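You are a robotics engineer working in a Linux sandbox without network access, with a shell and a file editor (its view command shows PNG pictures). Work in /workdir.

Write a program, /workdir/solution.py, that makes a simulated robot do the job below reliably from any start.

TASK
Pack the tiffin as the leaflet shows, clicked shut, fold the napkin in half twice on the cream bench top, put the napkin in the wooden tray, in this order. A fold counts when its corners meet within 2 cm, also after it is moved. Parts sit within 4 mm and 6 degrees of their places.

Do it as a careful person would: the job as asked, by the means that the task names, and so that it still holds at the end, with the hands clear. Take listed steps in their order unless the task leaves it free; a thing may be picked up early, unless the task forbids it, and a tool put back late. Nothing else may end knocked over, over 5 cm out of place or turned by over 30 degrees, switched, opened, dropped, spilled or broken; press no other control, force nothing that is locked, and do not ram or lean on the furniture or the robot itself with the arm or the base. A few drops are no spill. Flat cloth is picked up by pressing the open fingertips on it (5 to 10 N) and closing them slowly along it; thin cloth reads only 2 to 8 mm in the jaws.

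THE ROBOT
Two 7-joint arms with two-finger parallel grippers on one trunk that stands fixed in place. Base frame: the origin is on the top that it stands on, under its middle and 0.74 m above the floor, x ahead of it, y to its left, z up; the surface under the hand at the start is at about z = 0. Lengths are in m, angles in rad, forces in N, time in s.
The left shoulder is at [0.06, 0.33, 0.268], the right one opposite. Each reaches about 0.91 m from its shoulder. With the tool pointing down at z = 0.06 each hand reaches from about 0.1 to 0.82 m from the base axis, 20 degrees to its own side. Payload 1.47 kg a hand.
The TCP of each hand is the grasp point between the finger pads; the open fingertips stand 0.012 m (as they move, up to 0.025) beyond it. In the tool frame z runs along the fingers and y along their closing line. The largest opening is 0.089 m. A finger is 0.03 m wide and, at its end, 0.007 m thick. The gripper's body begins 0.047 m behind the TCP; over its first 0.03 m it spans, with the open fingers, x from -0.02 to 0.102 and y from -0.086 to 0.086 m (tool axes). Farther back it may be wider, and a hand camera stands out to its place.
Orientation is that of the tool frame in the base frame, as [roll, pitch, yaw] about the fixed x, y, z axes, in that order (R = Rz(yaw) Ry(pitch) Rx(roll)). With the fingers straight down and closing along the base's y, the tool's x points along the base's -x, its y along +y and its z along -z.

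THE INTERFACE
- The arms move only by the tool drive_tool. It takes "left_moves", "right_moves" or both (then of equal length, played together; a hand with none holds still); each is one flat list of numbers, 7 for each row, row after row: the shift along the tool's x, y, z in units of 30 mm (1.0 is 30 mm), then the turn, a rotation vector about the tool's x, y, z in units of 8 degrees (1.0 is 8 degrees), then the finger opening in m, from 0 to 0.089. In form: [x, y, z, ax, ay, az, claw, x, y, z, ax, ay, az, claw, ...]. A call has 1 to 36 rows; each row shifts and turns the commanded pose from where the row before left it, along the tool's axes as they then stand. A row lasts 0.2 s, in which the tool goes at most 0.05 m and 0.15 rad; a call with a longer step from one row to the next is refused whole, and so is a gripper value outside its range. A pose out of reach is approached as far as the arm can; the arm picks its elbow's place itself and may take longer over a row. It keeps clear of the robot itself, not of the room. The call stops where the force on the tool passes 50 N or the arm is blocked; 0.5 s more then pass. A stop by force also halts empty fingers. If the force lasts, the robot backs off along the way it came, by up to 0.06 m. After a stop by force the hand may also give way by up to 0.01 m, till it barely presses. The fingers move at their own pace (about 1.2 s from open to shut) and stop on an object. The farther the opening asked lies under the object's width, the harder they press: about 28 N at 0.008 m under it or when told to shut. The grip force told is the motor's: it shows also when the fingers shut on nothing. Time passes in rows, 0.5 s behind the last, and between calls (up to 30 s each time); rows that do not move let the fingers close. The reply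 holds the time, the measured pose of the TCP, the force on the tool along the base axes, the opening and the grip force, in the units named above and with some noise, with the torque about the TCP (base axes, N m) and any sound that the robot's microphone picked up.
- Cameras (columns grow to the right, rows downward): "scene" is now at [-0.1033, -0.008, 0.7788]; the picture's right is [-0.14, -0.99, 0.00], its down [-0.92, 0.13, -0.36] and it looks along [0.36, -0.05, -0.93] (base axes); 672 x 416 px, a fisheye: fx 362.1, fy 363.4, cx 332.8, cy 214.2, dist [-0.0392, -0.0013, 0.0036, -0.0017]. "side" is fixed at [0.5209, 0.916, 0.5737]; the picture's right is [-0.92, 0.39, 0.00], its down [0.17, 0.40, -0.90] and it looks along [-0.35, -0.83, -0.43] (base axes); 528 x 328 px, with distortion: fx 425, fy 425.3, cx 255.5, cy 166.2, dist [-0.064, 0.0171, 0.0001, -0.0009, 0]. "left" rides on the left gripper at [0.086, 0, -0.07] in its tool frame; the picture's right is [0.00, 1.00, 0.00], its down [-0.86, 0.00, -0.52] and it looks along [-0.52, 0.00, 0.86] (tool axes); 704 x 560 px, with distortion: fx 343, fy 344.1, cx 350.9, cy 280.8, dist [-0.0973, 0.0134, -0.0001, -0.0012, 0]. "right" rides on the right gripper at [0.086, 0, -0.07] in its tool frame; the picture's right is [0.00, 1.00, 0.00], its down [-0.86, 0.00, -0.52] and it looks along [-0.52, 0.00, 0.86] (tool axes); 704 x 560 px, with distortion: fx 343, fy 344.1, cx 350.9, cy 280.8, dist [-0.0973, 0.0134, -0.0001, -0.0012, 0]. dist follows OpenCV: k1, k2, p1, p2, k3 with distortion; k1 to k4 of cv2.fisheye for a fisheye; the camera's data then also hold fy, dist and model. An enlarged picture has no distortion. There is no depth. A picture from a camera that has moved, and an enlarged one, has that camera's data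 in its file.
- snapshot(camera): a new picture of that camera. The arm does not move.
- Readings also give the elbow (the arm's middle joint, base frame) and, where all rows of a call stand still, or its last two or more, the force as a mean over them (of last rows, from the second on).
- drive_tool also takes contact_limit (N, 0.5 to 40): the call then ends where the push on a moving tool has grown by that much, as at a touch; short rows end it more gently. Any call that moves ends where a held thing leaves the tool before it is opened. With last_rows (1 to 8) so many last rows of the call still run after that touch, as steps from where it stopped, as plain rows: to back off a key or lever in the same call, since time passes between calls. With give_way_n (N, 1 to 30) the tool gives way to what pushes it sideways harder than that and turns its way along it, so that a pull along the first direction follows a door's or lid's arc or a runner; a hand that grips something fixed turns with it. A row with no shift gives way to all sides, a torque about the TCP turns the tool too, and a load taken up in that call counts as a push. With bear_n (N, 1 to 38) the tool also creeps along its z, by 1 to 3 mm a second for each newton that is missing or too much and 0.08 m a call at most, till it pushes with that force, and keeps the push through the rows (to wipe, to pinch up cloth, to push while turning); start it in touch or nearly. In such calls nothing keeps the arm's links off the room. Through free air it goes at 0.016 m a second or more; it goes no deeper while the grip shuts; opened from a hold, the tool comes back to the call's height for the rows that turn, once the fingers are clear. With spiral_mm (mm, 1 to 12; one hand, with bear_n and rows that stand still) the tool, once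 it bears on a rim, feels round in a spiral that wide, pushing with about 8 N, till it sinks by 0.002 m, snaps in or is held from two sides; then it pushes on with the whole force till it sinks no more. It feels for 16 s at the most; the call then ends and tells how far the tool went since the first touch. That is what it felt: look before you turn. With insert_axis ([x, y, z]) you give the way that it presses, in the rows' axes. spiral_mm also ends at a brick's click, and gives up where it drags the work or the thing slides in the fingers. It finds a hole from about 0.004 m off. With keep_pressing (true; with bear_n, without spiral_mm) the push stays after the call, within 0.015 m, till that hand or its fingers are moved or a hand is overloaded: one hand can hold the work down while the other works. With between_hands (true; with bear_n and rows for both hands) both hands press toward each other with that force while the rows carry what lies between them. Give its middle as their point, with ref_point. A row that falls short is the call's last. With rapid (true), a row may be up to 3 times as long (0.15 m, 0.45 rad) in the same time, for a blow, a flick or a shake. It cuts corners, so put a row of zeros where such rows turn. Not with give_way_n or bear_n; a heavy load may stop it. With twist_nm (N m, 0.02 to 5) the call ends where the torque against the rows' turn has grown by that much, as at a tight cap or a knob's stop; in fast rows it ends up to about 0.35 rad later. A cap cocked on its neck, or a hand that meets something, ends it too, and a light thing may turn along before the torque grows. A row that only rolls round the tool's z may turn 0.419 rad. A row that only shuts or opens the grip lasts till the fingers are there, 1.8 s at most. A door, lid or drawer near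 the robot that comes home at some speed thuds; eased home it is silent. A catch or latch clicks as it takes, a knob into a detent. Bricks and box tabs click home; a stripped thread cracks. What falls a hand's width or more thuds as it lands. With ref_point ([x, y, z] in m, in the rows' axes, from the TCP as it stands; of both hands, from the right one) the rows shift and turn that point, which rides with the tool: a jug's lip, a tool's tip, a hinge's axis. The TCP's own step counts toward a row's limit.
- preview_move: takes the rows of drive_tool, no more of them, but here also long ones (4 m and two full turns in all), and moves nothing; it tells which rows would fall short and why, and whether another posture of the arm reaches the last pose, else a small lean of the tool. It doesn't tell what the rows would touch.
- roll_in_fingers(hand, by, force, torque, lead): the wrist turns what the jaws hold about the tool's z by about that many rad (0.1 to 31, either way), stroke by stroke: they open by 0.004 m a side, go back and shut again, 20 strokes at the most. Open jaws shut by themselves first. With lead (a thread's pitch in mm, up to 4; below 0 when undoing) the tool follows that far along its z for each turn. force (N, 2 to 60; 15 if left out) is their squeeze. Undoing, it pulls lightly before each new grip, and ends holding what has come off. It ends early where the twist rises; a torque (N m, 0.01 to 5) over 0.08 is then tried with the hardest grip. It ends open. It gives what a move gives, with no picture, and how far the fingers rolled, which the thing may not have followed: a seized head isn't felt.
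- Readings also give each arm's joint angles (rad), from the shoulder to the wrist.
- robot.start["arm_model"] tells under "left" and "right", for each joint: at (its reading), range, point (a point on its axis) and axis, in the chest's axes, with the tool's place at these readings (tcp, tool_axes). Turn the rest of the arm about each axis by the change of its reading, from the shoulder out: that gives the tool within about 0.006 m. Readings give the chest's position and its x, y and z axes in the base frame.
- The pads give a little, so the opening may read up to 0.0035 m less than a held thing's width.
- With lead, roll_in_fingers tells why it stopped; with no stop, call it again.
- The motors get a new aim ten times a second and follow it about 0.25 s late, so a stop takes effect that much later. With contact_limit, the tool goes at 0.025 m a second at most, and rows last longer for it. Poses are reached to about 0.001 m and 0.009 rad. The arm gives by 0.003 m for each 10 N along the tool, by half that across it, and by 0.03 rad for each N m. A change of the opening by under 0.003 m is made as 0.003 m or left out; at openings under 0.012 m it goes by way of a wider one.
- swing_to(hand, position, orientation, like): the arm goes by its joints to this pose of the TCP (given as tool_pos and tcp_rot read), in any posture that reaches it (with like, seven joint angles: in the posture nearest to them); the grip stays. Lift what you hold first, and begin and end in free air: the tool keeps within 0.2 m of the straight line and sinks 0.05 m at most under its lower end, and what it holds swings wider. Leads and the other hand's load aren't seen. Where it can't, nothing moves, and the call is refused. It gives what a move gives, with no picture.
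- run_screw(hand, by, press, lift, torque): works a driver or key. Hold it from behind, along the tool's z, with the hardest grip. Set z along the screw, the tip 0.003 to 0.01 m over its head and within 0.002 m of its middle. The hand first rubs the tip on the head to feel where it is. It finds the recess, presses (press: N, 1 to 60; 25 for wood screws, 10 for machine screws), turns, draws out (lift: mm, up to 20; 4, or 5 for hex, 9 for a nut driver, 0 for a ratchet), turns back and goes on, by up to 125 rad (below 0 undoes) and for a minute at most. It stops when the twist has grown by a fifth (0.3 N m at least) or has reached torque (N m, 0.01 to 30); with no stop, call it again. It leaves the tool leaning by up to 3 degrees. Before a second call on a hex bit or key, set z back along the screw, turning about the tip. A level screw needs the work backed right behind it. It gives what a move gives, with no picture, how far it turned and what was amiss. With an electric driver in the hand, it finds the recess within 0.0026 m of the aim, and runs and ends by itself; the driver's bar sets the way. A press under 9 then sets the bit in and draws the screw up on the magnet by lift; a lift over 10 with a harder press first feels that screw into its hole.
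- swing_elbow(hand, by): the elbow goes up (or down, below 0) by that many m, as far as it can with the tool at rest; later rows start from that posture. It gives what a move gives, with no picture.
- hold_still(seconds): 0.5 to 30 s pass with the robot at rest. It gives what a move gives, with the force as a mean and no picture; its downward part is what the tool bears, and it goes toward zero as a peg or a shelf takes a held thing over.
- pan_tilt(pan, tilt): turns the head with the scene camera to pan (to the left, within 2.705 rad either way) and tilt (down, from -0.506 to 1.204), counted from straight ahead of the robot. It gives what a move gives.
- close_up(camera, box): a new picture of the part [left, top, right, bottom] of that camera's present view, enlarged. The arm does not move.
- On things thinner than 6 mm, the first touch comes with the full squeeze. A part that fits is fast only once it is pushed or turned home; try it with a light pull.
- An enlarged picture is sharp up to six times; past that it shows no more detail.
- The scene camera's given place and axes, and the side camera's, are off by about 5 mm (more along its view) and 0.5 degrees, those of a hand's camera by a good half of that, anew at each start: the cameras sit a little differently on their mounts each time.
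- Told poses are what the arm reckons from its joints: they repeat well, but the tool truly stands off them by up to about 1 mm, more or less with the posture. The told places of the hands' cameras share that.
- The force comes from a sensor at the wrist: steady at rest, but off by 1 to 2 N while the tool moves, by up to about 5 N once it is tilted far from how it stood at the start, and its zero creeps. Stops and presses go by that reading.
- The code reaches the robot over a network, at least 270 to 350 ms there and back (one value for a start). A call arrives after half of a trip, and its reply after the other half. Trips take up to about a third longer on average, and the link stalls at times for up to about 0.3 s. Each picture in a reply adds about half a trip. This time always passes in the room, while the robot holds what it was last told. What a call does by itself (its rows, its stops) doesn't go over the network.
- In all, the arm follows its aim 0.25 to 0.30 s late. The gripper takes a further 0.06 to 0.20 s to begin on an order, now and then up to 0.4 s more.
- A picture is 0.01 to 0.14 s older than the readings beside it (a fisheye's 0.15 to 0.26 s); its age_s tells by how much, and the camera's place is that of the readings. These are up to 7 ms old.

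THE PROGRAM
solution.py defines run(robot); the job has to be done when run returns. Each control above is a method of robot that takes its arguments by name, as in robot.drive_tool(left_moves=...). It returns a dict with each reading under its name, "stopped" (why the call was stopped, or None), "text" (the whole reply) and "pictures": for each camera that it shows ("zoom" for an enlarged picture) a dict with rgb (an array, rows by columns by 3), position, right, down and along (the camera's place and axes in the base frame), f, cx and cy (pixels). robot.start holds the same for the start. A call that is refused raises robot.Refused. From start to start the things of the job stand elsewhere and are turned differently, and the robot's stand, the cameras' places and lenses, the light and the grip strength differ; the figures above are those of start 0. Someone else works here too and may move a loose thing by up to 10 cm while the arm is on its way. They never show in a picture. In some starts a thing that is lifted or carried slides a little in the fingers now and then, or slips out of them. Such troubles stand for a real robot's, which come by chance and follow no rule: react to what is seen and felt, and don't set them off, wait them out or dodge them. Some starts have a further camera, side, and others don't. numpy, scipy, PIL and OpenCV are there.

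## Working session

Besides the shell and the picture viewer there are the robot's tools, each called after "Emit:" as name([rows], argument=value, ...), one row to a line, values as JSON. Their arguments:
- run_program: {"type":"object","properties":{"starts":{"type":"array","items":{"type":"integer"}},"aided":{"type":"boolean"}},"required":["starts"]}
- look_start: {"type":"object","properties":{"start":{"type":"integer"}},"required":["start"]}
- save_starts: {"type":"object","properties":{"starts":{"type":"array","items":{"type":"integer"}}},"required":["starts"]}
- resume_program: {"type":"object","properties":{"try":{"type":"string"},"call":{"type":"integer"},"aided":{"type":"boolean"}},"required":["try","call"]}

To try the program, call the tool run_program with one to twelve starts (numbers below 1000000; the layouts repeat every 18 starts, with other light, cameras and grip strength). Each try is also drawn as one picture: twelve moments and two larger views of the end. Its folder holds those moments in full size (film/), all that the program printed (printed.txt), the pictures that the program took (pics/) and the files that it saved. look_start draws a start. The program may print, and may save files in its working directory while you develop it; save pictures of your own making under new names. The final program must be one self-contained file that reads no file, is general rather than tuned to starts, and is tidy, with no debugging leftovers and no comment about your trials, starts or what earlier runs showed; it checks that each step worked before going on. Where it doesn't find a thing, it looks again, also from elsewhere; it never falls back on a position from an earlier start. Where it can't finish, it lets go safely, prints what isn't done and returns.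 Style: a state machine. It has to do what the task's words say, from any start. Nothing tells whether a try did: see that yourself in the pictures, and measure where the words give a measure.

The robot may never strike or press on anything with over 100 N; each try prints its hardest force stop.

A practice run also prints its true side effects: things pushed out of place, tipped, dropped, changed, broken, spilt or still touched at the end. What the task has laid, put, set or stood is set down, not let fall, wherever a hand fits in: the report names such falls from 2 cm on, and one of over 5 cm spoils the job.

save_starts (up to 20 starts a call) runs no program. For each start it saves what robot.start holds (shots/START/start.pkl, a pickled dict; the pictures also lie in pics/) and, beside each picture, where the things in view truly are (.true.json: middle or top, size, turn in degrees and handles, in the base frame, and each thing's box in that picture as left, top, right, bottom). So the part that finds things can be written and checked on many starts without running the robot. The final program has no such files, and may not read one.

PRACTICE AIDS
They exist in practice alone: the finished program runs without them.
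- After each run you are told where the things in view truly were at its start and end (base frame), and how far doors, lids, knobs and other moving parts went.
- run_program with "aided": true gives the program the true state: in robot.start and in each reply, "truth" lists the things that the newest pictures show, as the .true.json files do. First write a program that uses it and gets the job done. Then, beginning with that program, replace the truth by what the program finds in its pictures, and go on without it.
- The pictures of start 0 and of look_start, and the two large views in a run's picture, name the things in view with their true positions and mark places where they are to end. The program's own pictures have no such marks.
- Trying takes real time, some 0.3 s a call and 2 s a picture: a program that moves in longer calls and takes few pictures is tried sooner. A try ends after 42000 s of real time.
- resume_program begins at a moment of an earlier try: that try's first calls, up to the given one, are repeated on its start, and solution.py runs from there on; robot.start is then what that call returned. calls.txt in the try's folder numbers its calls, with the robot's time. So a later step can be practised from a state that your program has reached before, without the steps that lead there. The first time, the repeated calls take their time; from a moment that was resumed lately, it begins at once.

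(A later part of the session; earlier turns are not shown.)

```bash
cd /workdir; grep -n "def leeway" -A6 src/30_move.py; cat src/55_pack.py
```

```text
218:    def leeway(self, joints):
219-        """How far the arm is from a joint's limit and from being stretched straight, as a clearance."""
220-        spare = np.minimum(joints - self.limits[:, 0], self.limits[:, 1] - joints).min(-1)
221-        return 0.003 + 0.1 * np.minimum(spare, 0.5 * np.maximum(joints[..., 3] - 0.55, 0))
222-
223-    def balls(self, joints, width):
224-        """Balls for the column, the upper arm, the forearm, the open knuckles, and the hand with its load."""


# ------------------------------------------------------ packing the tiffin

SPOON_LEAN = 9 * DEG
RELEASE = 0.005    # how much the fingers open to let go; there is little room for them inside a tin


def backed(frame, distance):
    return frame @ shift(-distance * Z)


def withdrawn(frame):
    """Straight up from this tool pose, or back along the fingers where they lie flatter."""
    return np.where(frame[..., 2:3, 2:3] < -0.9, raised(frame, 0.05), backed(frame, 0.05))


def downward(arm):
    """Straight down, in the tool's axes."""
    return (-arm.aim[2, :3]).tolist()


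@dataclass
class Errand:
    """A part to be brought to one of some poses: swung to a place beside that pose, or else carried level."""
    part: object
    hold: Hold
    goals: np.ndarray
    beside: np.ndarray = None
    height: float = None    # at which it is carried, if not over everything

    @property
    def level(self):
        return self.beside is None


class Packer:
    """Picks the parts up and seats them."""

    def __init__(self, mover, eyes, scout):
        self.mover, self.eyes, self.scout, self.room = mover, eyes, scout, mover.room
        self.held = self.origin = None
        self.tried, self.clicked = {}, set()

    def overhead(self, frames, height=None):
        """The poses raised to this height, or else till they clear everything on the bench."""
        height = height or max(some[2] for tubes in self.room.tubes.values() for some in tubes) + 0.025
        return raised(frames, height - frames[..., 2, 3])

    def lifted(self, errand, place):
        return self.overhead(place, errand.height) if errand.level else raised(place, 0.05)

    def approach(self, errand, goals):
        """The part's last poses on the way to the goals."""
        if errand.level:
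            return [self.overhead(goals, errand.height), goals]
        return [goals @ shift(errand.beside), goals @ shift(errand.beside * Z), goals]

    def plan(self, errand, clearance=0.0):
        """The arm, the grasp and the posture to begin in; None if there is no way."""
        hold, place, ignore = errand.hold, self.scout.places[errand.part.name], [errand.part.name]
        picks, puts = place @ hold.grasps, errand.goals[:, None] @ hold.grasps
        opened = moved_balls(place @ shift(hold.entry) @ hold.grasps, hand_balls(hold.width + hold.slack))
        gaps = [self.room.gap(opened, ignore) * self.room.off_ground(opened),
                self.room.gap(moved_balls(puts, hand_balls(hold.width + RELEASE)), ignore)]
        merits = hold.merits + sum(np.where(gap > 0, np.minimum(gap, 0.012), -np.inf) for gap in gaps)
        merits = merits - 0.002 * abs(wrap(yaw_of(puts) - yaw_of(picks))) - 0.0005 * abs(yaw_of(picks))
        ranked = np.argsort(-merits, axis=None)[:np.isfinite(merits).sum()]
        for first in range(0, min(len(ranked), 1500), 300):
            goal, grasp = np.divmod(ranked[first:first + 300], len(picks))
            ways = [[backed(picks[grasp], 0.08), picks[grasp], self.lifted(errand, place) @ hold.grasps[grasp]],
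                    [frames @ hold.grasps[grasp] for frames in self.approach(errand, errand.goals[goal])]
                    + [withdrawn(puts[goal, grasp])]]
            choice = self.mover.choose([sum(ways, [])] if errand.level else ways, hold.width + RELEASE,
                                       merits[goal, grasp], ignore, clearance)
            if choice:
                return choice[0], hold.grasps[grasp[choice[1]]], choice[2]
        return None

    def take(self, errand, plan=None):
        """Picks the part up in a way that suits the errand. Gives the arm."""
        mover, scout, part, width = self.mover, self.scout, errand.part, errand.hold.width
        plan = plan or self.plan(errand)
        if not plan:
            errand.hold.slack = 0.007
            plan = self.plan(errand)
        if not plan:
            raise Setback(f'the hands find no way to move the {part.name}')
        arm, grasp, posture = plan
        self.note('plan', arm.name, round(yaw_of(scout.places[part.name] @ grasp) / DEG), np.round(posture, 1))
        mover.rest(mover.other(arm))
        mover.travel(arm, backed(scout.places[part.name] @ grasp, 0.08), posture)
        mover.grip(arm, width + errand.hold.slack)
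        mover.go(arm, backed(scout.confirm(arm, part) @ grasp, 0.04), step=0.02)
        place = scout.confirm(arm, part)
        entry = place @ shift(errand.hold.entry) @ grasp
        mover.go(arm, backed(entry, 0.04))
        mover.feel(arm, entry, 5, 0.004)
        if apart(arm.pose, entry) > 0.005:
            self.note('met', mm(place_of(inverse(entry) @ arm.pose)), np.round(arm.force, 1), mm(place_of(grasp))); self.eyes.look(arm.name)
            raise Setback(f'the fingers met something on the way to the {part.name}')
        if any(errand.hold.entry):
            mover.go(arm, shift(place_of(place @ grasp - entry)) @ arm.aim, step=0.002)
        mover.grip(arm, max(width - 0.009, 0))
        self.note('grip', arm.width, np.round(1000 * (place_of(arm.pose) - place_of(place @ grasp)), 1), np.round(arm.force, 1))
        if not max(width - 0.004, 0.001) < arm.width < width + 0.003:
            raise Setback(f'the fingers did not get the {part.name}')
        self.grasp(arm, part, place)
        self.origin = part, place, arm.joints
        scout.forget(part)
        mover.lift(arm, 0.02 if errand.level else 0.05, step=0.008)
        return arm

    def grasp(self, arm, part, frame):
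        self.held = inverse(arm.pose) @ frame
        arm.load = moved_balls(self.held, part.balls)

    def measure_held(self, arm, part):
        """Sees how the part sits in the fingers now."""
        frame = arm.pose @ self.held
        view = self.scout.picture_of(arm, part, frame)
        sighting, merit = best_fit([view], [Sighting(part.shape, frame, part.loose, held=True)], 0.004, step=0.001)
        self.note('held', np.round(1000 * (place_of(sighting.pose) - place_of(frame)), 1), np.round(spin_of(sighting.pose @ inverse(frame)) / DEG, 1), round(float(merit), 2))
        if merit > 0.3:
            self.grasp(arm, part, sighting.pose)

    def skim(self, arm, goal, least=None):
        """Carries the part straight to the tool's goal, and no higher than the things on the bench call for."""
        loose = [self.room.tubes[part.name][0][2] for part in PARTS[:8] if part.name in self.scout.places]
        least = least or max(loose, default=0.02) + 0.01
        ends = np.array([arm.aim, goal]) @ self.held
        way = np.array(in_pieces([self.overhead(ends, least) @ inverse(self.held)], 0.02, 0.12)[0])
        rises, balls = np.arange(0, 0.2, 0.01), np.vstack([hand_balls(arm.width), arm.load])
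        needed = ((self.room.gap(moved_balls(raised(way[:, None], rises), balls)) < 0.012) * (rises + 0.01)).max(1)
        needed[-1] = ends[1, 2, 3] - least
        steps = np.arange(len(way))
        heights = (needed - 0.03 * np.maximum(abs(steps[:, None] - steps) - 1, 0)).max(1)
        self.note('skim', mm(least), mm(heights))
        self.mover.go(arm, *raised(way, heights), goal, step=0.025)

    def carry(self, arm, errand):
        """Brings the held part near the first goal that the arm can follow down. Gives its number."""
        mover, width = self.mover, arm.width + RELEASE
        way = [frames @ inverse(self.held) for frames in self.approach(errand, errand.goals)]
        start = self.lifted(errand, arm.aim @ self.held) @ inverse(self.held) if errand.level else arm.aim
        laden = errand.level or mover.plan(arm, [start, way[0]], width, posture=arm.joints)[0] > 0
        load, arm.load = arm.load, arm.load[:0]
        gaps, postures = mover.plan(arm, [start] + way, width, posture=arm.joints)[0] * laden, None
        if not (errand.level or (gaps > 0).any()):
            gaps, postures = mover.plan(arm, way, width)
        arm.load = load
        merits = np.minimum(gaps, 0.012) - 0.002 * abs(wrap(yaw_of(way[0]) - yaw_of(arm.aim)))
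        best = best_of(gaps, merits, f'the arm cannot bring the {errand.part.name} there')
        self.note('carry', errand.level, postures is None)
        if errand.level:
            self.skim(arm, way[0][best], errand.height)
        elif postures is None:
            mover.go(arm, way[0][best], step=0.025)
        else:
            mover.travel(arm, way[0][best], postures[best])
        return best

    def let_go(self, arm):
        self.mover.grip(arm, min(max(arm.width + RELEASE, 0.012), OPEN))
        arm.load, self.held = arm.load[:0], None
        self.mover.go(arm, withdrawn(arm.aim), step=0.012)

    def put_back(self, arm):
        """Sets the held part down where it was taken, or else on what lies below it."""
        part, place, posture = self.origin
        goal = place @ inverse(self.held)
        with suppress(FellShort):
            self.mover.go(arm, self.overhead(arm.aim @ self.held) @ inverse(self.held), step=0.015)
        try:
            above = raised(goal, 0.06)
            self.mover.travel(arm, above, arm.solve(above[None], posture[None])[0][0])
            self.scout.record(part, place)
        finally:
            self.mover.feel(arm, raised(arm.aim, -(arm.aim @ self.held)[2, 3] - 0.005), 4, 0.005)

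    def set_down(self, errand, plan=None):
        """Moves the part to one of the errand's goals on the board. Gives that pose."""
        arm = self.take(errand, plan)
        goal = errand.goals[self.carry(arm, errand)]
        self.measure_held(arm, errand.part)
        self.mover.go(arm, raised(goal, 0.015) @ inverse(self.held), step=0.015)
        self.mover.feel(arm, raised(goal, -0.004) @ inverse(self.held), 3)
        self.note('down', mm(place_of(arm.pose @ self.held) - place_of(goal)))
        self.let_go(arm)
        return goal

    def on_board(self, yaws):
        x, y, yaw = choices((0.05, 0.1, 0), (-0.05, 0.03), yaws)
        return self.room.board @ upright(vector(x, y, BOARD_TOP), yaw)

    def stand_handle(self):
        """Sets the lying handle on the board so steeply that it tips onto its bar, or first where that can be done."""
        scout, start = self.scout, self.scout.places['handle']
        steep = self.on_board(ROUND[::2]) @ shift(0.004 * Z) @ turn(X, 25 * DEG)
        stand = Errand(HANDLE, HANDLE.by_legs(), steep, vector(0, 0.02, 0.04))
        errand, plan = stand, self.plan(stand)
        for site in self.on_board(np.array([90, 60, 120, 30, 150, 0, 180]) * DEG) @ LYING:
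            if plan:
                break
            scout.record(HANDLE, site)
            suits = self.plan(stand, 0.002)
            scout.record(HANDLE, start)
            errand = Errand(HANDLE, HANDLE.by_end(), site[None], 0.04 * Y)
            plan = suits and self.plan(errand)
        scout.search([HANDLE], place_of(self.set_down(errand, plan)))

    def seats(self, part):
        middle = part.seat.copy()
        if part.base in self.scout.seated:
            middle[:2] = self.scout.seated[part.base][:2, 3]
        return upright(middle, part.symmetry)

    def errand(self, part):
        hold = replace(part.hold(), slack=0.008) if part.name in self.tried else part.hold()
        return Errand(part, hold, self.scout.carrier @ self.seats(part), part.beside)

    def line_up(self, arm, part):
        """Brings the held part over its seat, as both are seen now. Gives the seat."""
        mover, scout = self.mover, self.scout
        for _ in range(3):
            errand = self.errand(part)
            seat = self.tried[part.name] = self.seats(part)[self.carry(arm, errand)]
            if errand.level:
                mover.go(arm, arm.aim @ shift(-0.04 * X))
            if scout.check_carrier(arm):
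                scout.sight_slot(arm) if part is SPOON else self.measure_held(arm, part)
                way = self.approach(errand, scout.carrier @ seat)[:-1]
                mover.go(arm, *[frame @ inverse(self.held) for frame in way], step=0.015)
                return seat
            mover.lift(arm, 0.1)
            scout.seek_carrier([self.eyes.look(arm.name)], *(place_of(scout.carrier) + side for side in (-0.2, 0.2)))
        raise Setback('the carrier is not to be seen')

    def sight_base(self, arm, part, goal):
        """The part's goal, set right by a close look at what it goes on."""
        base = NAMED[part.base]
        guess = raised(goal, base.seat[2] - part.seat[2])
        self.mover.go(arm, raised(goal, 0.035 if part.is_lid else 0.06) @ inverse(self.held), step=0.015)
        frame = self.scout.match(base, [self.scout.picture_of(arm, base, guess)], [guess], 0.006)
        self.measure_held(arm, part)
        self.note('confirm', base, frame, self.scout.last, None if frame is None else np.round(1000 * (place_of(frame) - place_of(goal)), 1))
        return goal if frame is None else shift((place_of(frame) - place_of(goal))[:2]) @ goal

    def lower(self, arm, part, goal):
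        """Lowers the tool to the goal, and feels for the fit if the part lands on a rim. Tells whether it got there."""
        mover, over = self.mover, 0.014
        off = lambda: np.round(1000 * (place_of(arm.pose) - place_of(goal)), 1)
        if not mover.feel(arm, raised(goal, over), 6, 0.005):
            self.note('hover', off())
            mover.line_up(arm, goal)
            mover.feel(arm, raised(arm.aim, -over - 0.004), 4)
        self.note('touch', off(), np.round(arm.force, 1), mover.heard)
        if arm.pose[2, 3] > goal[2, 3] + over + 0.005:
            raise Setback(f'the {part.name} met something on its way down')
        for search in ({}, {'spiral_mm': 3}, {'spiral_mm': 6}):
            if arm.pose[2, 3] > goal[2, 3] + 0.0025:
                mover.rows({arm: [(arm.aim, arm.opening)] * 5}, bear_n=5, insert_axis=downward(arm), **search)
                self.note('borne', search, off(), np.round(arm.force, 1), mover.heard)
        if arm.pose[2, 3] > goal[2, 3] + 0.004:
            return False
        if part.is_lid and norm(place_of(arm.pose - goal)[:2]) > 0.0015:
            mover.go(arm, raised(goal, 0.002), step=0.001)
            self.note('centred', off())
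        return True

    def thread(self, arm, seat):
        """Slides one corner of the leaning spoon into the slot, and the rest after it. Tells whether it went in."""
        mover, lean = self.mover, np.sign((seat @ inverse(self.held))[:3, 2] @ seat[:3, 1]) * SPOON_LEAN

        def tool(across, along, height, share=1.0):
            offset = vector(across, along * np.sign(lean), height)
            return seat @ shift(offset) @ turn(X, share * lean) @ inverse(self.held)

        mouth = SLOT_TOP - SPOON.seat[2]
        off = lambda: (np.round(1000 * place_of(inverse(seat) @ arm.pose @ self.held), 1), np.round(arm.force, 1))
        for reach in (0.002, 0.0035):
            mover.go(arm, tool(-reach, 0.0025, mouth + 0.013), step=0.01)
            mover.line_up(arm, arm.aim)
            mover.feel(arm, shift(-0.017 * Z) @ arm.aim, 2.5, 0.0015)
            self.note('touch', *off(), round(np.arccos(-arm.pose[2, 2]) / DEG))
            start, first = arm.aim, tool(-reach, 0.0025, 0)
            sweep = [(-reach, 0.0025)] * 3 + [(across, 0.0025) for across in np.linspace(-reach, reach + 0.0015, 11)]
            sweep += [(reach + 0.0005, along) for along in np.linspace(0.0025, -0.002, 8)]
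            mover.rows({arm: [(shift(place_of(tool(*point, 0) - first)) @ start, arm.opening) for point in sweep]},
                       bear_n=3, insert_axis=downward(arm))
            self.note('swept', *off())
            tip = place_of(inverse(seat) @ arm.aim @ self.held)
            mover.go(arm, tool(tip[0], 0, tip[2], 0), step=0.002)
            self.note('upright', *off())
            bottom = shift(-(tip[2] + 0.002) * Z) @ arm.aim
            mover.feel(arm, bottom, 6, 0.003)
            self.note('in', *off())
            if 0.007 < apart(arm.pose, bottom) < mouth - 0.005:
                mover.feel(arm, bottom, 15, 0.002)
                self.note('in', *off())
            if (inverse(seat) @ arm.pose @ self.held)[2, 3] < 0.016:
                return True
            mover.lift(arm, 0.02, step=0.005)
        return False

    def touch_top(self, arm, lid, frame):
        """Sets the lowest edge of the fingertips on the middle of the lid."""
        self.mover.grip(arm, 0.014)
        edge = shift(np.clip(arm.aim[2, 0] / 10, -0.006, 0.006) * X)
        top = by_tips(shift(apply(frame, lid.height * Z)) @ turn_of(arm.aim) @ edge, 0.014)
        self.mover.go(arm, raised(top, 0.008), step=0.015)
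        self.mover.line_up(arm, top)
        self.mover.feel(arm, raised(arm.aim, -0.013), 3)
        self.note('top', np.round(1000 * (place_of(arm.pose) - place_of(top)), 1))

    def clear_off(self, arm):
        """Raises the empty hand, whose fingertips may have borne on something."""
        with suppress(Slipped):
            self.mover.lift(arm, 0.01, step=0.005)
        self.mover.lift(arm, max(self.overhead(arm.aim)[2, 3] - arm.aim[2, 3], 0.005))

    def centre_pickle(self, arm, lid):
        """Slides the pickle pot, which stands loose, to the middle by the fingertips on its lid."""
        for _ in range(3):
            frame, step = self.scout.pickle_astray(arm)
            self.note('astray', np.round(1000 * step, 1))
            if norm(step) < 0.0016:
                return
            self.touch_top(arm, lid, frame)
            slide = [(shift(share * step) @ arm.aim, arm.opening) for share in (0, 0, 0, 0, 0.25, 0.5, 0.75, 1, 1, 1)]
            self.mover.rows({arm: slide}, bear_n=4, insert_axis=downward(arm))
            self.clear_off(arm)

    def pack(self, part):
        """Takes the part to its seat, and sees that it sits there."""
        mover, scout = self.mover, self.scout
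        if part.name in self.tried and (part.name not in scout.places or part.name in self.clicked):
            scout.find_carrier_again(mover.left)
            if scout.check_seat(mover.left, part, self.tried[part.name], part.name in self.clicked or not part.clicks):
                return
            if part.name in self.clicked:
                raise Setback(f'the {part.name} clicked, but is not seen in its place')
        if part.name not in scout.places:
            scout.find_spoon() if part is SPOON else scout.search([part])
        for _ in range(4):
            if part is HANDLE and scout.places[part.name][2, 2] < 0.9:
                self.stand_handle()
        arm = self.take(self.errand(part))
        seat = self.line_up(arm, part)
        goal = self.sight_base(arm, part, scout.carrier @ seat) if part.base else scout.carrier @ seat
        home = self.thread(arm, goal) if part is SPOON else self.lower(arm, part, goal @ inverse(self.held))
        if part is HANDLE:
            home = mover.push(arm)
        goal = arm.pose @ self.held
        self.let_go(arm)
        if home and part.is_lid:
            self.touch_top(arm, part, goal)
            home = mover.push(arm)
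        if home and part.clicks:
            self.clicked.add(part.name)
        self.clear_off(arm)
        if home and part.name == 'pickle lid':
            self.centre_pickle(arm, part)
        if not scout.check_seat(arm, part, seat, home):
            raise Setback(f'the {part.name} does not sit in its place')

    def draw_out(self, cloth):
        """Takes the empty carrier by a post and draws it out from under the cloth, no farther than needed."""
        mover, start = self.mover, self.scout.carrier
        x, y, yaw = choices(np.arange(0.27, 0.39, 0.01), np.arange(0, 0.1, 0.01), np.arange(-60, 61, 15) * DEG)
        sites = upright(vector(x, start[1, 3] + y), yaw_of(start) + yaw)
        points = apply(sites, FOOTPRINT)
        room = np.minimum(self.room.free_top(points, ['carrier']), cloth.query(points[..., :2])[0] - 0.006).min(1)
        merits = 5 * np.minimum(room, 0.016) - apart(sites, start) - 0.04 * abs(yaw)
        site, post, side = choices(np.argsort(-merits)[:20], (0, 1), np.array([90, -90, 60, -60, 120, -120]) * DEG)
        grasps = by_tips(shift(POSTS[post] + (POST_SHOULDER - 0.03) * Z) @ pointing(side), 2 * POST_RADIUS)
        way = [raised(start @ grasps, 0.07), start @ grasps, sites[site] @ grasps, raised(sites[site] @ grasps, 0.07)]
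        choice = mover.choose([way], 0.04, merits[site] + 0.02 * abs(np.sin(side)), ['carrier'])
        if not choice:
            raise Setback('the hands find no way to move the carrier')
        arm, best, posture = choice
        above, pick, put, _ = (frames[best] for frames in way)
        self.note('draw', arm.name, mm(place_of(sites[site[best]] - start)), round(yaw[site[best]] / DEG), mm(room[site[best]]))
        mover.rest(mover.other(arm))
        mover.travel(arm, above, posture)
        mover.grip(arm, 0.04)
        if not self.scout.check_carrier(arm) or mover.feel(arm, pick, 5, 0.005):
            raise Setback('the carrier is no longer where it was')
        mover.grip(arm, 0)
        self.note('grip', arm.width)
        if arm.width > POST_RADIUS:
            mover.go(arm, raised(pick, 0.002), raised(put, 0.002), put, step=0.008)
            self.scout.record_carrier(sites[site[best]])
        mover.grip(arm, 0.03)
        mover.lift(arm, 0.07)

    def park(self):
        """Carries the tiffin to the board, turned so that a hand can put the spoon in."""
        scout, start, seat = self.scout, self.scout.carrier, self.scout.seated['handle']
        x, y, yaw = choices((0.07, 0.02), (0.04, -0.01), ROUND)
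        sites = self.room.board @ upright(vector(x, y, BOARD_TOP), yaw)
        turns = [abs(wrap(yaw_of(sites) - yaw)) for yaw in (yaw_of(scout.places['spoon']) + np.pi, yaw_of(start))]
        for site in sites[np.argsort(turns[0] + 0.3 * turns[1] - 15 * (x + y))]:
            scout.record_carrier(site)
            suits = self.plan(self.errand(SPOON), 0.001)
            scout.record_carrier(start)
            scout.record(TIFFIN, start @ seat)
            errand = Errand(TIFFIN, TIFFIN.hold(), site[None] @ seat, height=POST_SHOULDER + 0.03)
            plan = suits and self.plan(errand)
            if plan:
                self.note('site', mm(place_of(site)), round(yaw_of(site) / DEG))
                return scout.record_carrier(self.set_down(errand, plan) @ inverse(seat))
        raise Setback('the hands find no way to move the tiffin')
```

```bash
cd /workdir; cat src/50_scout.py src/70_job.py
```

```text
# ------------------------------------------------- keeping track of things

class Scout:
    """Finds the things, remembers where they are and tells the room about them."""

    def __init__(self, mover, eyes):
        self.mover, self.eyes, self.room = mover, eyes, mover.room
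        self.carrier = None
        self.places, self.seated = {}, {}

    def record(self, part, frame):
        self.places[part.name], self.room.tubes[part.name] = frame, part.tubes(frame)

    def forget(self, part):
        self.places.pop(part.name, None)
        self.room.tubes.pop(part.name, None)

    def record_carrier(self, frame):
        own = [(0.008 * Z, 0.058), (SALT_RING + 0.012 * Z, 0.023), (SLOT + SLOT_TOP * Z, 0.012)]
        own += [(post + POST_TOP * Z, POST_RADIUS) for post in POSTS]
        self.carrier, self.room.tubes['carrier'] = frame, [tube(apply(frame, top), radius) for top, radius in own]
        for name, seat in self.seated.items():
            self.room.tubes['carrier'] += NAMED[name].tubes(frame @ seat)

    def stack(self):
        return max((part.seat[2] + part.height for part in PARTS[:3] if part.name in self.seated), default=0.0)

    def outline(self, eye):
        """The carrier's outline as it is packed by now."""
        shown = [NAMED[name] for name in ('salt lid', 'handle') if name in self.seated]
        return np.vstack([carrier_shape(eye, self.stack(), HANDLE not in shown)]
                         + [part.shape(eye - part.seat) + [*part.seat, 0, 0, 0, 0] for part in shown])

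    def survey(self, attempt):
        """Finds the board, the tray, the leaflet and the carrier; each attempt looks from elsewhere."""
        mover, room, aside = self.mover, self.room, 0.06 * attempt * (-1) ** attempt
        if not attempt:
            mover.drive({arm: [raised(arm.aim, 0.1)] for arm in mover.arms})
        mover.rest(mover.right)
        mover.travel(mover.left, shift(abs(aside) * (Z * 0.3 - X)) @ REST['left'])
        mover.call('pan_tilt', pan=2 * aside, tilt=1.1)
        views = [self.eyes.look(camera) for camera in ('scene', 'left', 'right')]
        found = {'board': find_slab(views, board_shape, 'board', BOARD_HALF, BOARD_TOP),
                 'tray': find_slab(views, tray_shape, 'wood', (TRAY_HALF, TRAY_HALF), TRAY_TOP),
                 'leaflet': find_leaflet(views)}
        self.note('survey', [round(float(merit), 2) for _, merit in found.values()])
        for name, (sighting, merit) in found.items():
            if merit < 0.2:
                raise Setback(f'the {name} is not to be seen')
            fit(views[1:], [sighting], 0.005)
            setattr(room, name, sighting.pose)
        room.front = apply(room.leaflet, LEAFLET_LENGTH * np.sin(LEAFLET_LEAN) * X)[0] + 0.02
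        room.right = min(-0.44, room.tray[1, 3] - 0.18)
        self.seek_carrier(views, (0.1, room.tray[1, 3]), (room.leaflet[0, 3], room.board[1, 3]))

    def refit(self, name, shape, views):
        """Sets the place of the board, the tray or the leaflet right. Tells whether the pictures show it."""
        sighting, merit = best_fit(views, [Sighting(shape, getattr(self.room, name))], 0.018, step=0.002)
        self.note('refit', name, mm(place_of(sighting.pose - getattr(self.room, name))), round(float(merit), 2))
        if merit > 0.4:
            setattr(self.room, name, sighting.pose)
        return merit > 0.4

    def seek_carrier(self, views, low, high):
        sighting, merit = find_carrier(views, self.room, self.outline, self.stack(), low, high)
        self.note('carrier', round(float(merit), 2))
        if merit < (0.2 if len(views) > 1 else 0.3):
            raise Setback('the carrier is not to be seen')
        self.record_carrier(sighting.pose)

    def find_tray(self, arm):
        """Measures the tray anew, and looks for it all around if it has been moved."""
        view = self.eyes.look_at(arm, place_of(self.room.tray), 0.25, 0.4)
        if not self.refit('tray', tray_shape, [view]):
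            sighting, merit = find_slab([view], tray_shape, 'wood', (TRAY_HALF, TRAY_HALF), TRAY_TOP)
            if merit < 0.2:
                raise Setback('the tray is not to be seen')
            self.room.tray = sighting.pose

    def covered(self, cloth):
        """The points of the carrier's footprint that lie under the cloth."""
        points = apply(self.carrier, FOOTPRINT)
        return points[cloth.query(points[:, :2])[0] < 0.003]

    def sight_carrier(self):
        return Sighting(self.outline, self.carrier, STANDING)

    def find_carrier_again(self, arm):
        """Looks for the carrier far around its last place, and then closely."""
        middle = place_of(self.carrier)
        for reach, distance in ((0.17, 0.4), (0.03, 0.3)):
            view = self.eyes.look_at(arm, middle + 0.04 * Z, reach + 0.09, distance, yaw=yaw_of(arm.pose) + 0.7)
            self.seek_carrier([view], middle - reach - 0.07, middle + reach + 0.07)
            middle = place_of(self.carrier)

    def calibrate(self, arm, yaws):
        """Learns how the hand's camera sits on its mount, from pictures of the carrier from several sides."""
        views = [self.eyes.look_at(arm, place_of(self.carrier) + 0.05 * Z, 0.11, distance, lean * DEG, yaw * DEG)
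                 for yaw, distance, lean in zip(yaws, (0.26, 0.33, 0.26), (25, 8, 25))]
        alone = [best_fit([view], self.sight_carrier().fan(6), 0.016)[0] for view in views]
        effects = np.vstack([np.c_[np.eye(2), -view.carrier[:2, :2]] for view in views])
        rough = np.linalg.lstsq(effects, np.ravel([one.pose[:2, 3] for one in alone]), rcond=0.05)[0]
        turns = [yaw_of(inverse(self.carrier) @ one.pose) for one in alone]
        sighting, mount = alone[1], self.eyes.mounts[arm.name] + [*rough[2:], 0, 0, 0, 0]
        sighting.pose = upright((*rough[:2], self.carrier[2, 3]), yaw_of(self.carrier) + np.median(turns))
        for reach in (0.006, 0.004, 0.0025):
            mount = fit(views, [sighting], reach, mount)
        self.note('mount', mm(rough[2:]), mm(mount), [round(float(sighting.score([view])), 2) for view in views])
        if min(sighting.score([view]) for view in views) < 0.4:
            raise Setback('the pictures of the carrier do not agree')
        self.eyes.mounts[arm.name] = mount
        self.record_carrier(sighting.pose)

    def match(self, part, views, frames, reach, spread=None, expected=True):
        """The part's pose near one of these, if the pictures show it there. Glare may hide its colour."""
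        def colours(guess):
            return colour_share(views, guess.pose, part.patches)

        guesses = [Sighting(part.shape, frame, spread or (part.spread if frame[2, 2] > 0.999 else part.tilted))
                   for frame in frames]
        sighting, merit = best_fit(views, guesses, reach, colours, max(0.001, reach / 8))
        self.last = sighting and (round(float(merit - colours(sighting)), 2), round(float(colours(sighting)), 2))
        if not sighting:
            return None
        coloured, outlined = colours(sighting), merit - colours(sighting)
        shown = outlined > 0.42 and coloured > (0.15 if expected else 0.55) or expected and outlined > 0.8
        return sighting.pose if shown else None

    def search(self, parts, first=None, turned=0.0):
        """Looks for these loose parts from ever more places, around the given point first."""
        arm, views = self.mover.left, []
        board, carrier = place_of(self.room.board), place_of(self.carrier)
        first = board - 0.05 * X if first is None else first
        stations = [(first, -70), (first, 20), (first, 90), (carrier, 60),
                    (carrier, -60), (board * [0.5, 1, 1], 0), (carrier * [0.5, 1, 1], 0), (board + 0.12 * Y, -120)]
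        for i, (point, yaw) in enumerate(stations):
            self.eyes.aim(arm, point, 0.4, 18 * DEG, yaw * DEG + turned)
            views.append(self.eyes.look(arm.name))
            if i == 2:
                self.refit('board', board_shape, views)
            low, high = np.maximum(point - 0.33, BENCH[0]), np.minimum(point + 0.33, BENCH[1])
            for part in parts if i >= 2 else ():
                if part.name not in self.places:
                    frames = [frame for frame in part.guesses(views[-3:], self.room, low, high)
                              if self.room.free_top(place_of(frame), ['board', 'tray']) > 0.004]
                    frame = self.match(part, views[-3:], frames, 0.01, expected=False)
                    self.note('find', part, frame, self.last)
                    if frame is not None:
                        self.record(part, frame)
            if all(part.name in self.places for part in parts):
                return
        raise Setback(f'the {next(part.name for part in parts if part.name not in self.places)} is not to be seen')

    def find_spoon(self):
        """Looks for the spoon in the holder, which stands in one of two corners of the board."""
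        for aside, side in product((130, 60, 200), (0, np.pi)):
            holder = self.room.board @ turn(Z, side) @ shift(HOLDER)
            frames = [holder @ turn(Z, yaw) for yaw in (0, np.pi)]
            self.room.tubes['spoon'] = SPOON.tubes(holder)
            view = self.eyes.look_at(self.mover.left, apply(holder, 0.06 * Z), 0.07, 0.25, 35 * DEG,
                                     yaw_of(holder) + aside * DEG)
            frame = self.match(SPOON, [view], frames, 0.014)
            self.note('find', SPOON, frame, self.last)
            if frame is not None:
                return self.record(SPOON, frame)
        raise Setback('the spoon is not to be seen')

    def picture_of(self, arm, part, frame):
        balls = moved_balls(frame, part.balls)
        middle = balls[:, :3].mean(0)
        return self.eyes.close_up(arm.name, middle, (norm(balls[:, :3] - middle) + balls[:, 3]).max() + 0.02)

    def confirm(self, arm, part):
        """Makes sure that the part still stands where it was seen, and measures it anew."""
        old = self.places[part.name]
        frame = self.match(part, [self.picture_of(arm, part, old)], [old], 0.008)
        self.note('confirm', part, frame, self.last)
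        if frame is None:
            self.forget(part)
            raise Setback(f'the {part.name} is no longer where it was')
        self.record(part, frame)
        return frame

    def check_carrier(self, arm):
        """Measures the carrier anew. Tells whether it still stands about where it did."""
        view = self.eyes.close_up(arm.name, place_of(self.carrier) + 0.06 * Z, 0.115)
        sighting, merit = best_fit([view], self.sight_carrier().fan(4), 0.006)
        self.note('check', sighting.pose, round(float(merit), 2))
        if merit > 0.35:
            self.record_carrier(sighting.pose)
        return merit > 0.35

    def sight_slot(self, arm):
        """Sets the carrier's place right by a close look at the spoon's slot."""
        view = self.eyes.close_up(arm.name, apply(self.carrier, SLOT + SLOT_TOP * Z), 0.025)
        guess = Sighting(slot_shape, self.carrier, STANDING[:5] + (1e-5,))
        sighting, merit = best_fit([view], [guess], 0.003, step=0.0005)
        self.note('check', sighting.pose, round(float(merit), 2), np.round(1000 * place_of(sighting.pose - self.carrier), 1))
        if merit > 0.45:
            self.record_carrier(sighting.pose)

    def pickle_astray(self, arm):
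        """The pickle lid's pose, and the step from there to the middle of the red tin and the carrier."""
        self.check_carrier(arm)
        parts = NAMED['red tin'], NAMED['pickle lid']
        homes = [self.carrier @ shift(part.seat) for part in parts]
        view = self.picture_of(arm, parts[0], homes[0])
        red, lid = (self.match(part, [view], [home], 0.008) for part, home in zip(parts, homes))
        self.note('confirm', parts[0], red, self.last); self.note('confirm', parts[1], lid, self.last)
        if red is None or lid is None:
            raise Setback('the pickle pot is not to be seen in the red tin')
        return lid, place_of(0.7 * red + 0.3 * homes[0] - lid) * [1, 1, 0]

    def check_seat(self, arm, part, seat, felt):
        """Tells whether the part is seen in this seat, and was felt to go home. If it is only near, that is noted."""
        self.forget(part)
        if part is SPOON:
            self.eyes.aim(arm, apply(self.carrier, SLOT + 0.06 * Z), 0.27, 35 * DEG, yaw_of(self.carrier))
        if not self.check_carrier(arm):
            self.find_carrier_again(arm)
        home, spread = self.carrier @ seat, STANDING if part is HANDLE else part.loose
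        frame = self.match(part, [self.picture_of(arm, part, home)], [home], 0.008, spread)
        self.note('seat', part, frame, self.last, None if frame is None else (mm(place_of(inverse(home) @ frame)), round(np.arccos(min(frame[2, 2], 1)) / DEG)))
        if frame is None:
            return False
        allowed = {'handle': 0.006, 'pickle pot': 0.007}.get(part.name, 0.004)
        if not felt or apart(frame, self.carrier @ shift(part.seat)) > allowed or frame[2, 2] < np.cos(6 * DEG):
            self.seated.pop(part.base if part.is_lid else None, None)
            self.record_carrier(self.carrier)
            self.record(part, frame)
            return False
        self.seated[part.name] = seat if part is HANDLE else inverse(self.carrier) @ frame
        self.record_carrier(self.carrier)
        return True


# ------------------------------------------------------- the state machine

class Job:
    """Each state is a method that is told how often it has failed, checks its work and gives the next state."""

    def __init__(self, robot):
        self.mover = Mover(robot)
        self.eyes = Eyes(self.mover)
        self.scout = Scout(self.mover, self.eyes)
        self.packer = Packer(self.mover, self.eyes, self.scout)
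        self.folder = Folder(self.mover, self.eyes)
        self.waiting, self.spreads = list(PARTS), 0
        self.to_do = ['packing the tiffin', 'folding the napkin', 'putting the napkin in the tray']
        self.after_setback = {self.check_first_fold: self.first_fold, self.check_second_fold: self.first_fold,
                              self.second_fold: self.check_first_fold, self.stow: self.check_second_fold,
                              self.check_tray: self.first_fold}

    def survey(self, failures):
        self.scout.survey(failures)
        return self.uncover

    def uncover(self, failures):
        """Frees the carrier if the napkin lies on it."""
        for _ in range(5):
            self.scout.find_carrier_again(self.mover.left)
            cloth = KDTree(self.folder.inspect().cloth()[:, :2])
            if len(self.scout.covered(cloth)) < 3:
                return self.calibrate
            self.packer.draw_out(cloth)
        raise Setback('the napkin stays on the carrier')

    def calibrate(self, failures):
        if failures:
            self.scout.find_carrier_again(self.mover.left)
        for arm, first in zip(self.mover.arms, (-120, -150)):
            self.scout.calibrate(arm, first + 35 * failures + np.array([0, 120, 240]))
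        return self.find_parts

    def find_parts(self, failures):
        if SPOON.name not in self.scout.places:
            self.scout.find_spoon()
        self.scout.search(PARTS[-2::-1], turned=0.6 * failures)
        return self.pack

    def pack(self, failures):
        self.packer.pack(self.waiting[0])
        self.note('PACKED', self.waiting[0].name)
        self.waiting.pop(0)
        if self.waiting:
            return self.park if self.waiting == [SPOON] else self.pack
        self.to_do.pop(0)
        return self.first_fold

    def park(self, failures):
        """Moves the tiffin to the emptied board, which frees the bench top for the napkin."""
        if failures:
            self.scout.find_carrier_again(self.mover.left)
        self.packer.park()
        return self.pack

    def first_fold(self, failures):
        gingham = self.folder.inspect()
        pair = self.folder.flat_pair(gingham)
        if pair and failures < 2 and self.folder.first_fold(pair):
            return self.check_first_fold
        self.spreads += 1
        if self.spreads > 14:
            raise Setback('the napkin does not come to lie flat')
        if self.spreads % 3 != 1 or not self.folder.draw_clear(gingham):
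            self.folder.spread(gingham)
        return self.first_fold

    def check_first_fold(self, failures):
        self.folder.check_strip()
        return self.second_fold

    def second_fold(self, failures):
        if failures > 1:
            return self.first_fold
        self.folder.second_fold()
        return self.check_second_fold

    def check_second_fold(self, failures):
        self.folder.check_quarter(0)
        return self.stow

    def stow(self, failures):
        self.scout.find_tray(self.mover.right)
        tray = self.folder.face_tray()
        self.folder.check_quarter(0)
        self.folder.stow(tray, TIP_DEPTH + 0.003 * failures)
        return self.check_tray

    def check_tray(self, failures):
        tray = self.mover.room.tray
        for _ in range(3):
            x, y, _ = local(tray, self.folder.check_quarter(TRAY_FLOOR))
            extent = np.quantile(np.maximum(abs(x), abs(y)), 0.995)
            self.note('in tray', mm(extent))
            if extent < TRAY_HALF - TRAY_WALL - 0.008:
                self.to_do.clear()
                return None
            self.folder.centre(tray)
        raise Setback('the napkin does not lie inside the tray')

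    def recover(self, setback):
        """Sets down what the hands hold, opens them and draws them back."""
        with suppress(Setback):
            self.folder.let_down()
        for arm in self.mover.arms:
            with suppress(Setback):
                if len(arm.load) and not isinstance(setback, Slipped):
                    self.packer.put_back(arm)
            with suppress(Setback):
                if len(arm.load) or arm.pose[2, 3] < 0.2:
                    self.packer.let_go(arm)
                    self.packer.clear_off(arm)

    def run(self, state):
        failures, setbacks = {}, 0
        while state:
            self.note('STATE', state.__name__)
            try:
                following = state(failures.get(state, 0))
                state, failures = following, {**failures, state: 0}
            except Setback as setback:
                print(f'{state.__name__}: {setback}')
                self.note('SETBACK', state.__name__, setback)
                self.recover(setback)
                failures[state], setbacks = failures.get(state, 0) + 1, setbacks + 1
                if failures[state] > 6 or setbacks > 40:
                    break
                state = self.after_setback.get(state, state)
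        for arm in self.mover.arms:
            with suppress(Setback):
                self.mover.rest(arm)
        print('Not done: ' + ', '.join(self.to_do) if self.to_do else 'Done.')


def run(robot):
    job = Job(robot)
    job.run(job.survey)
```

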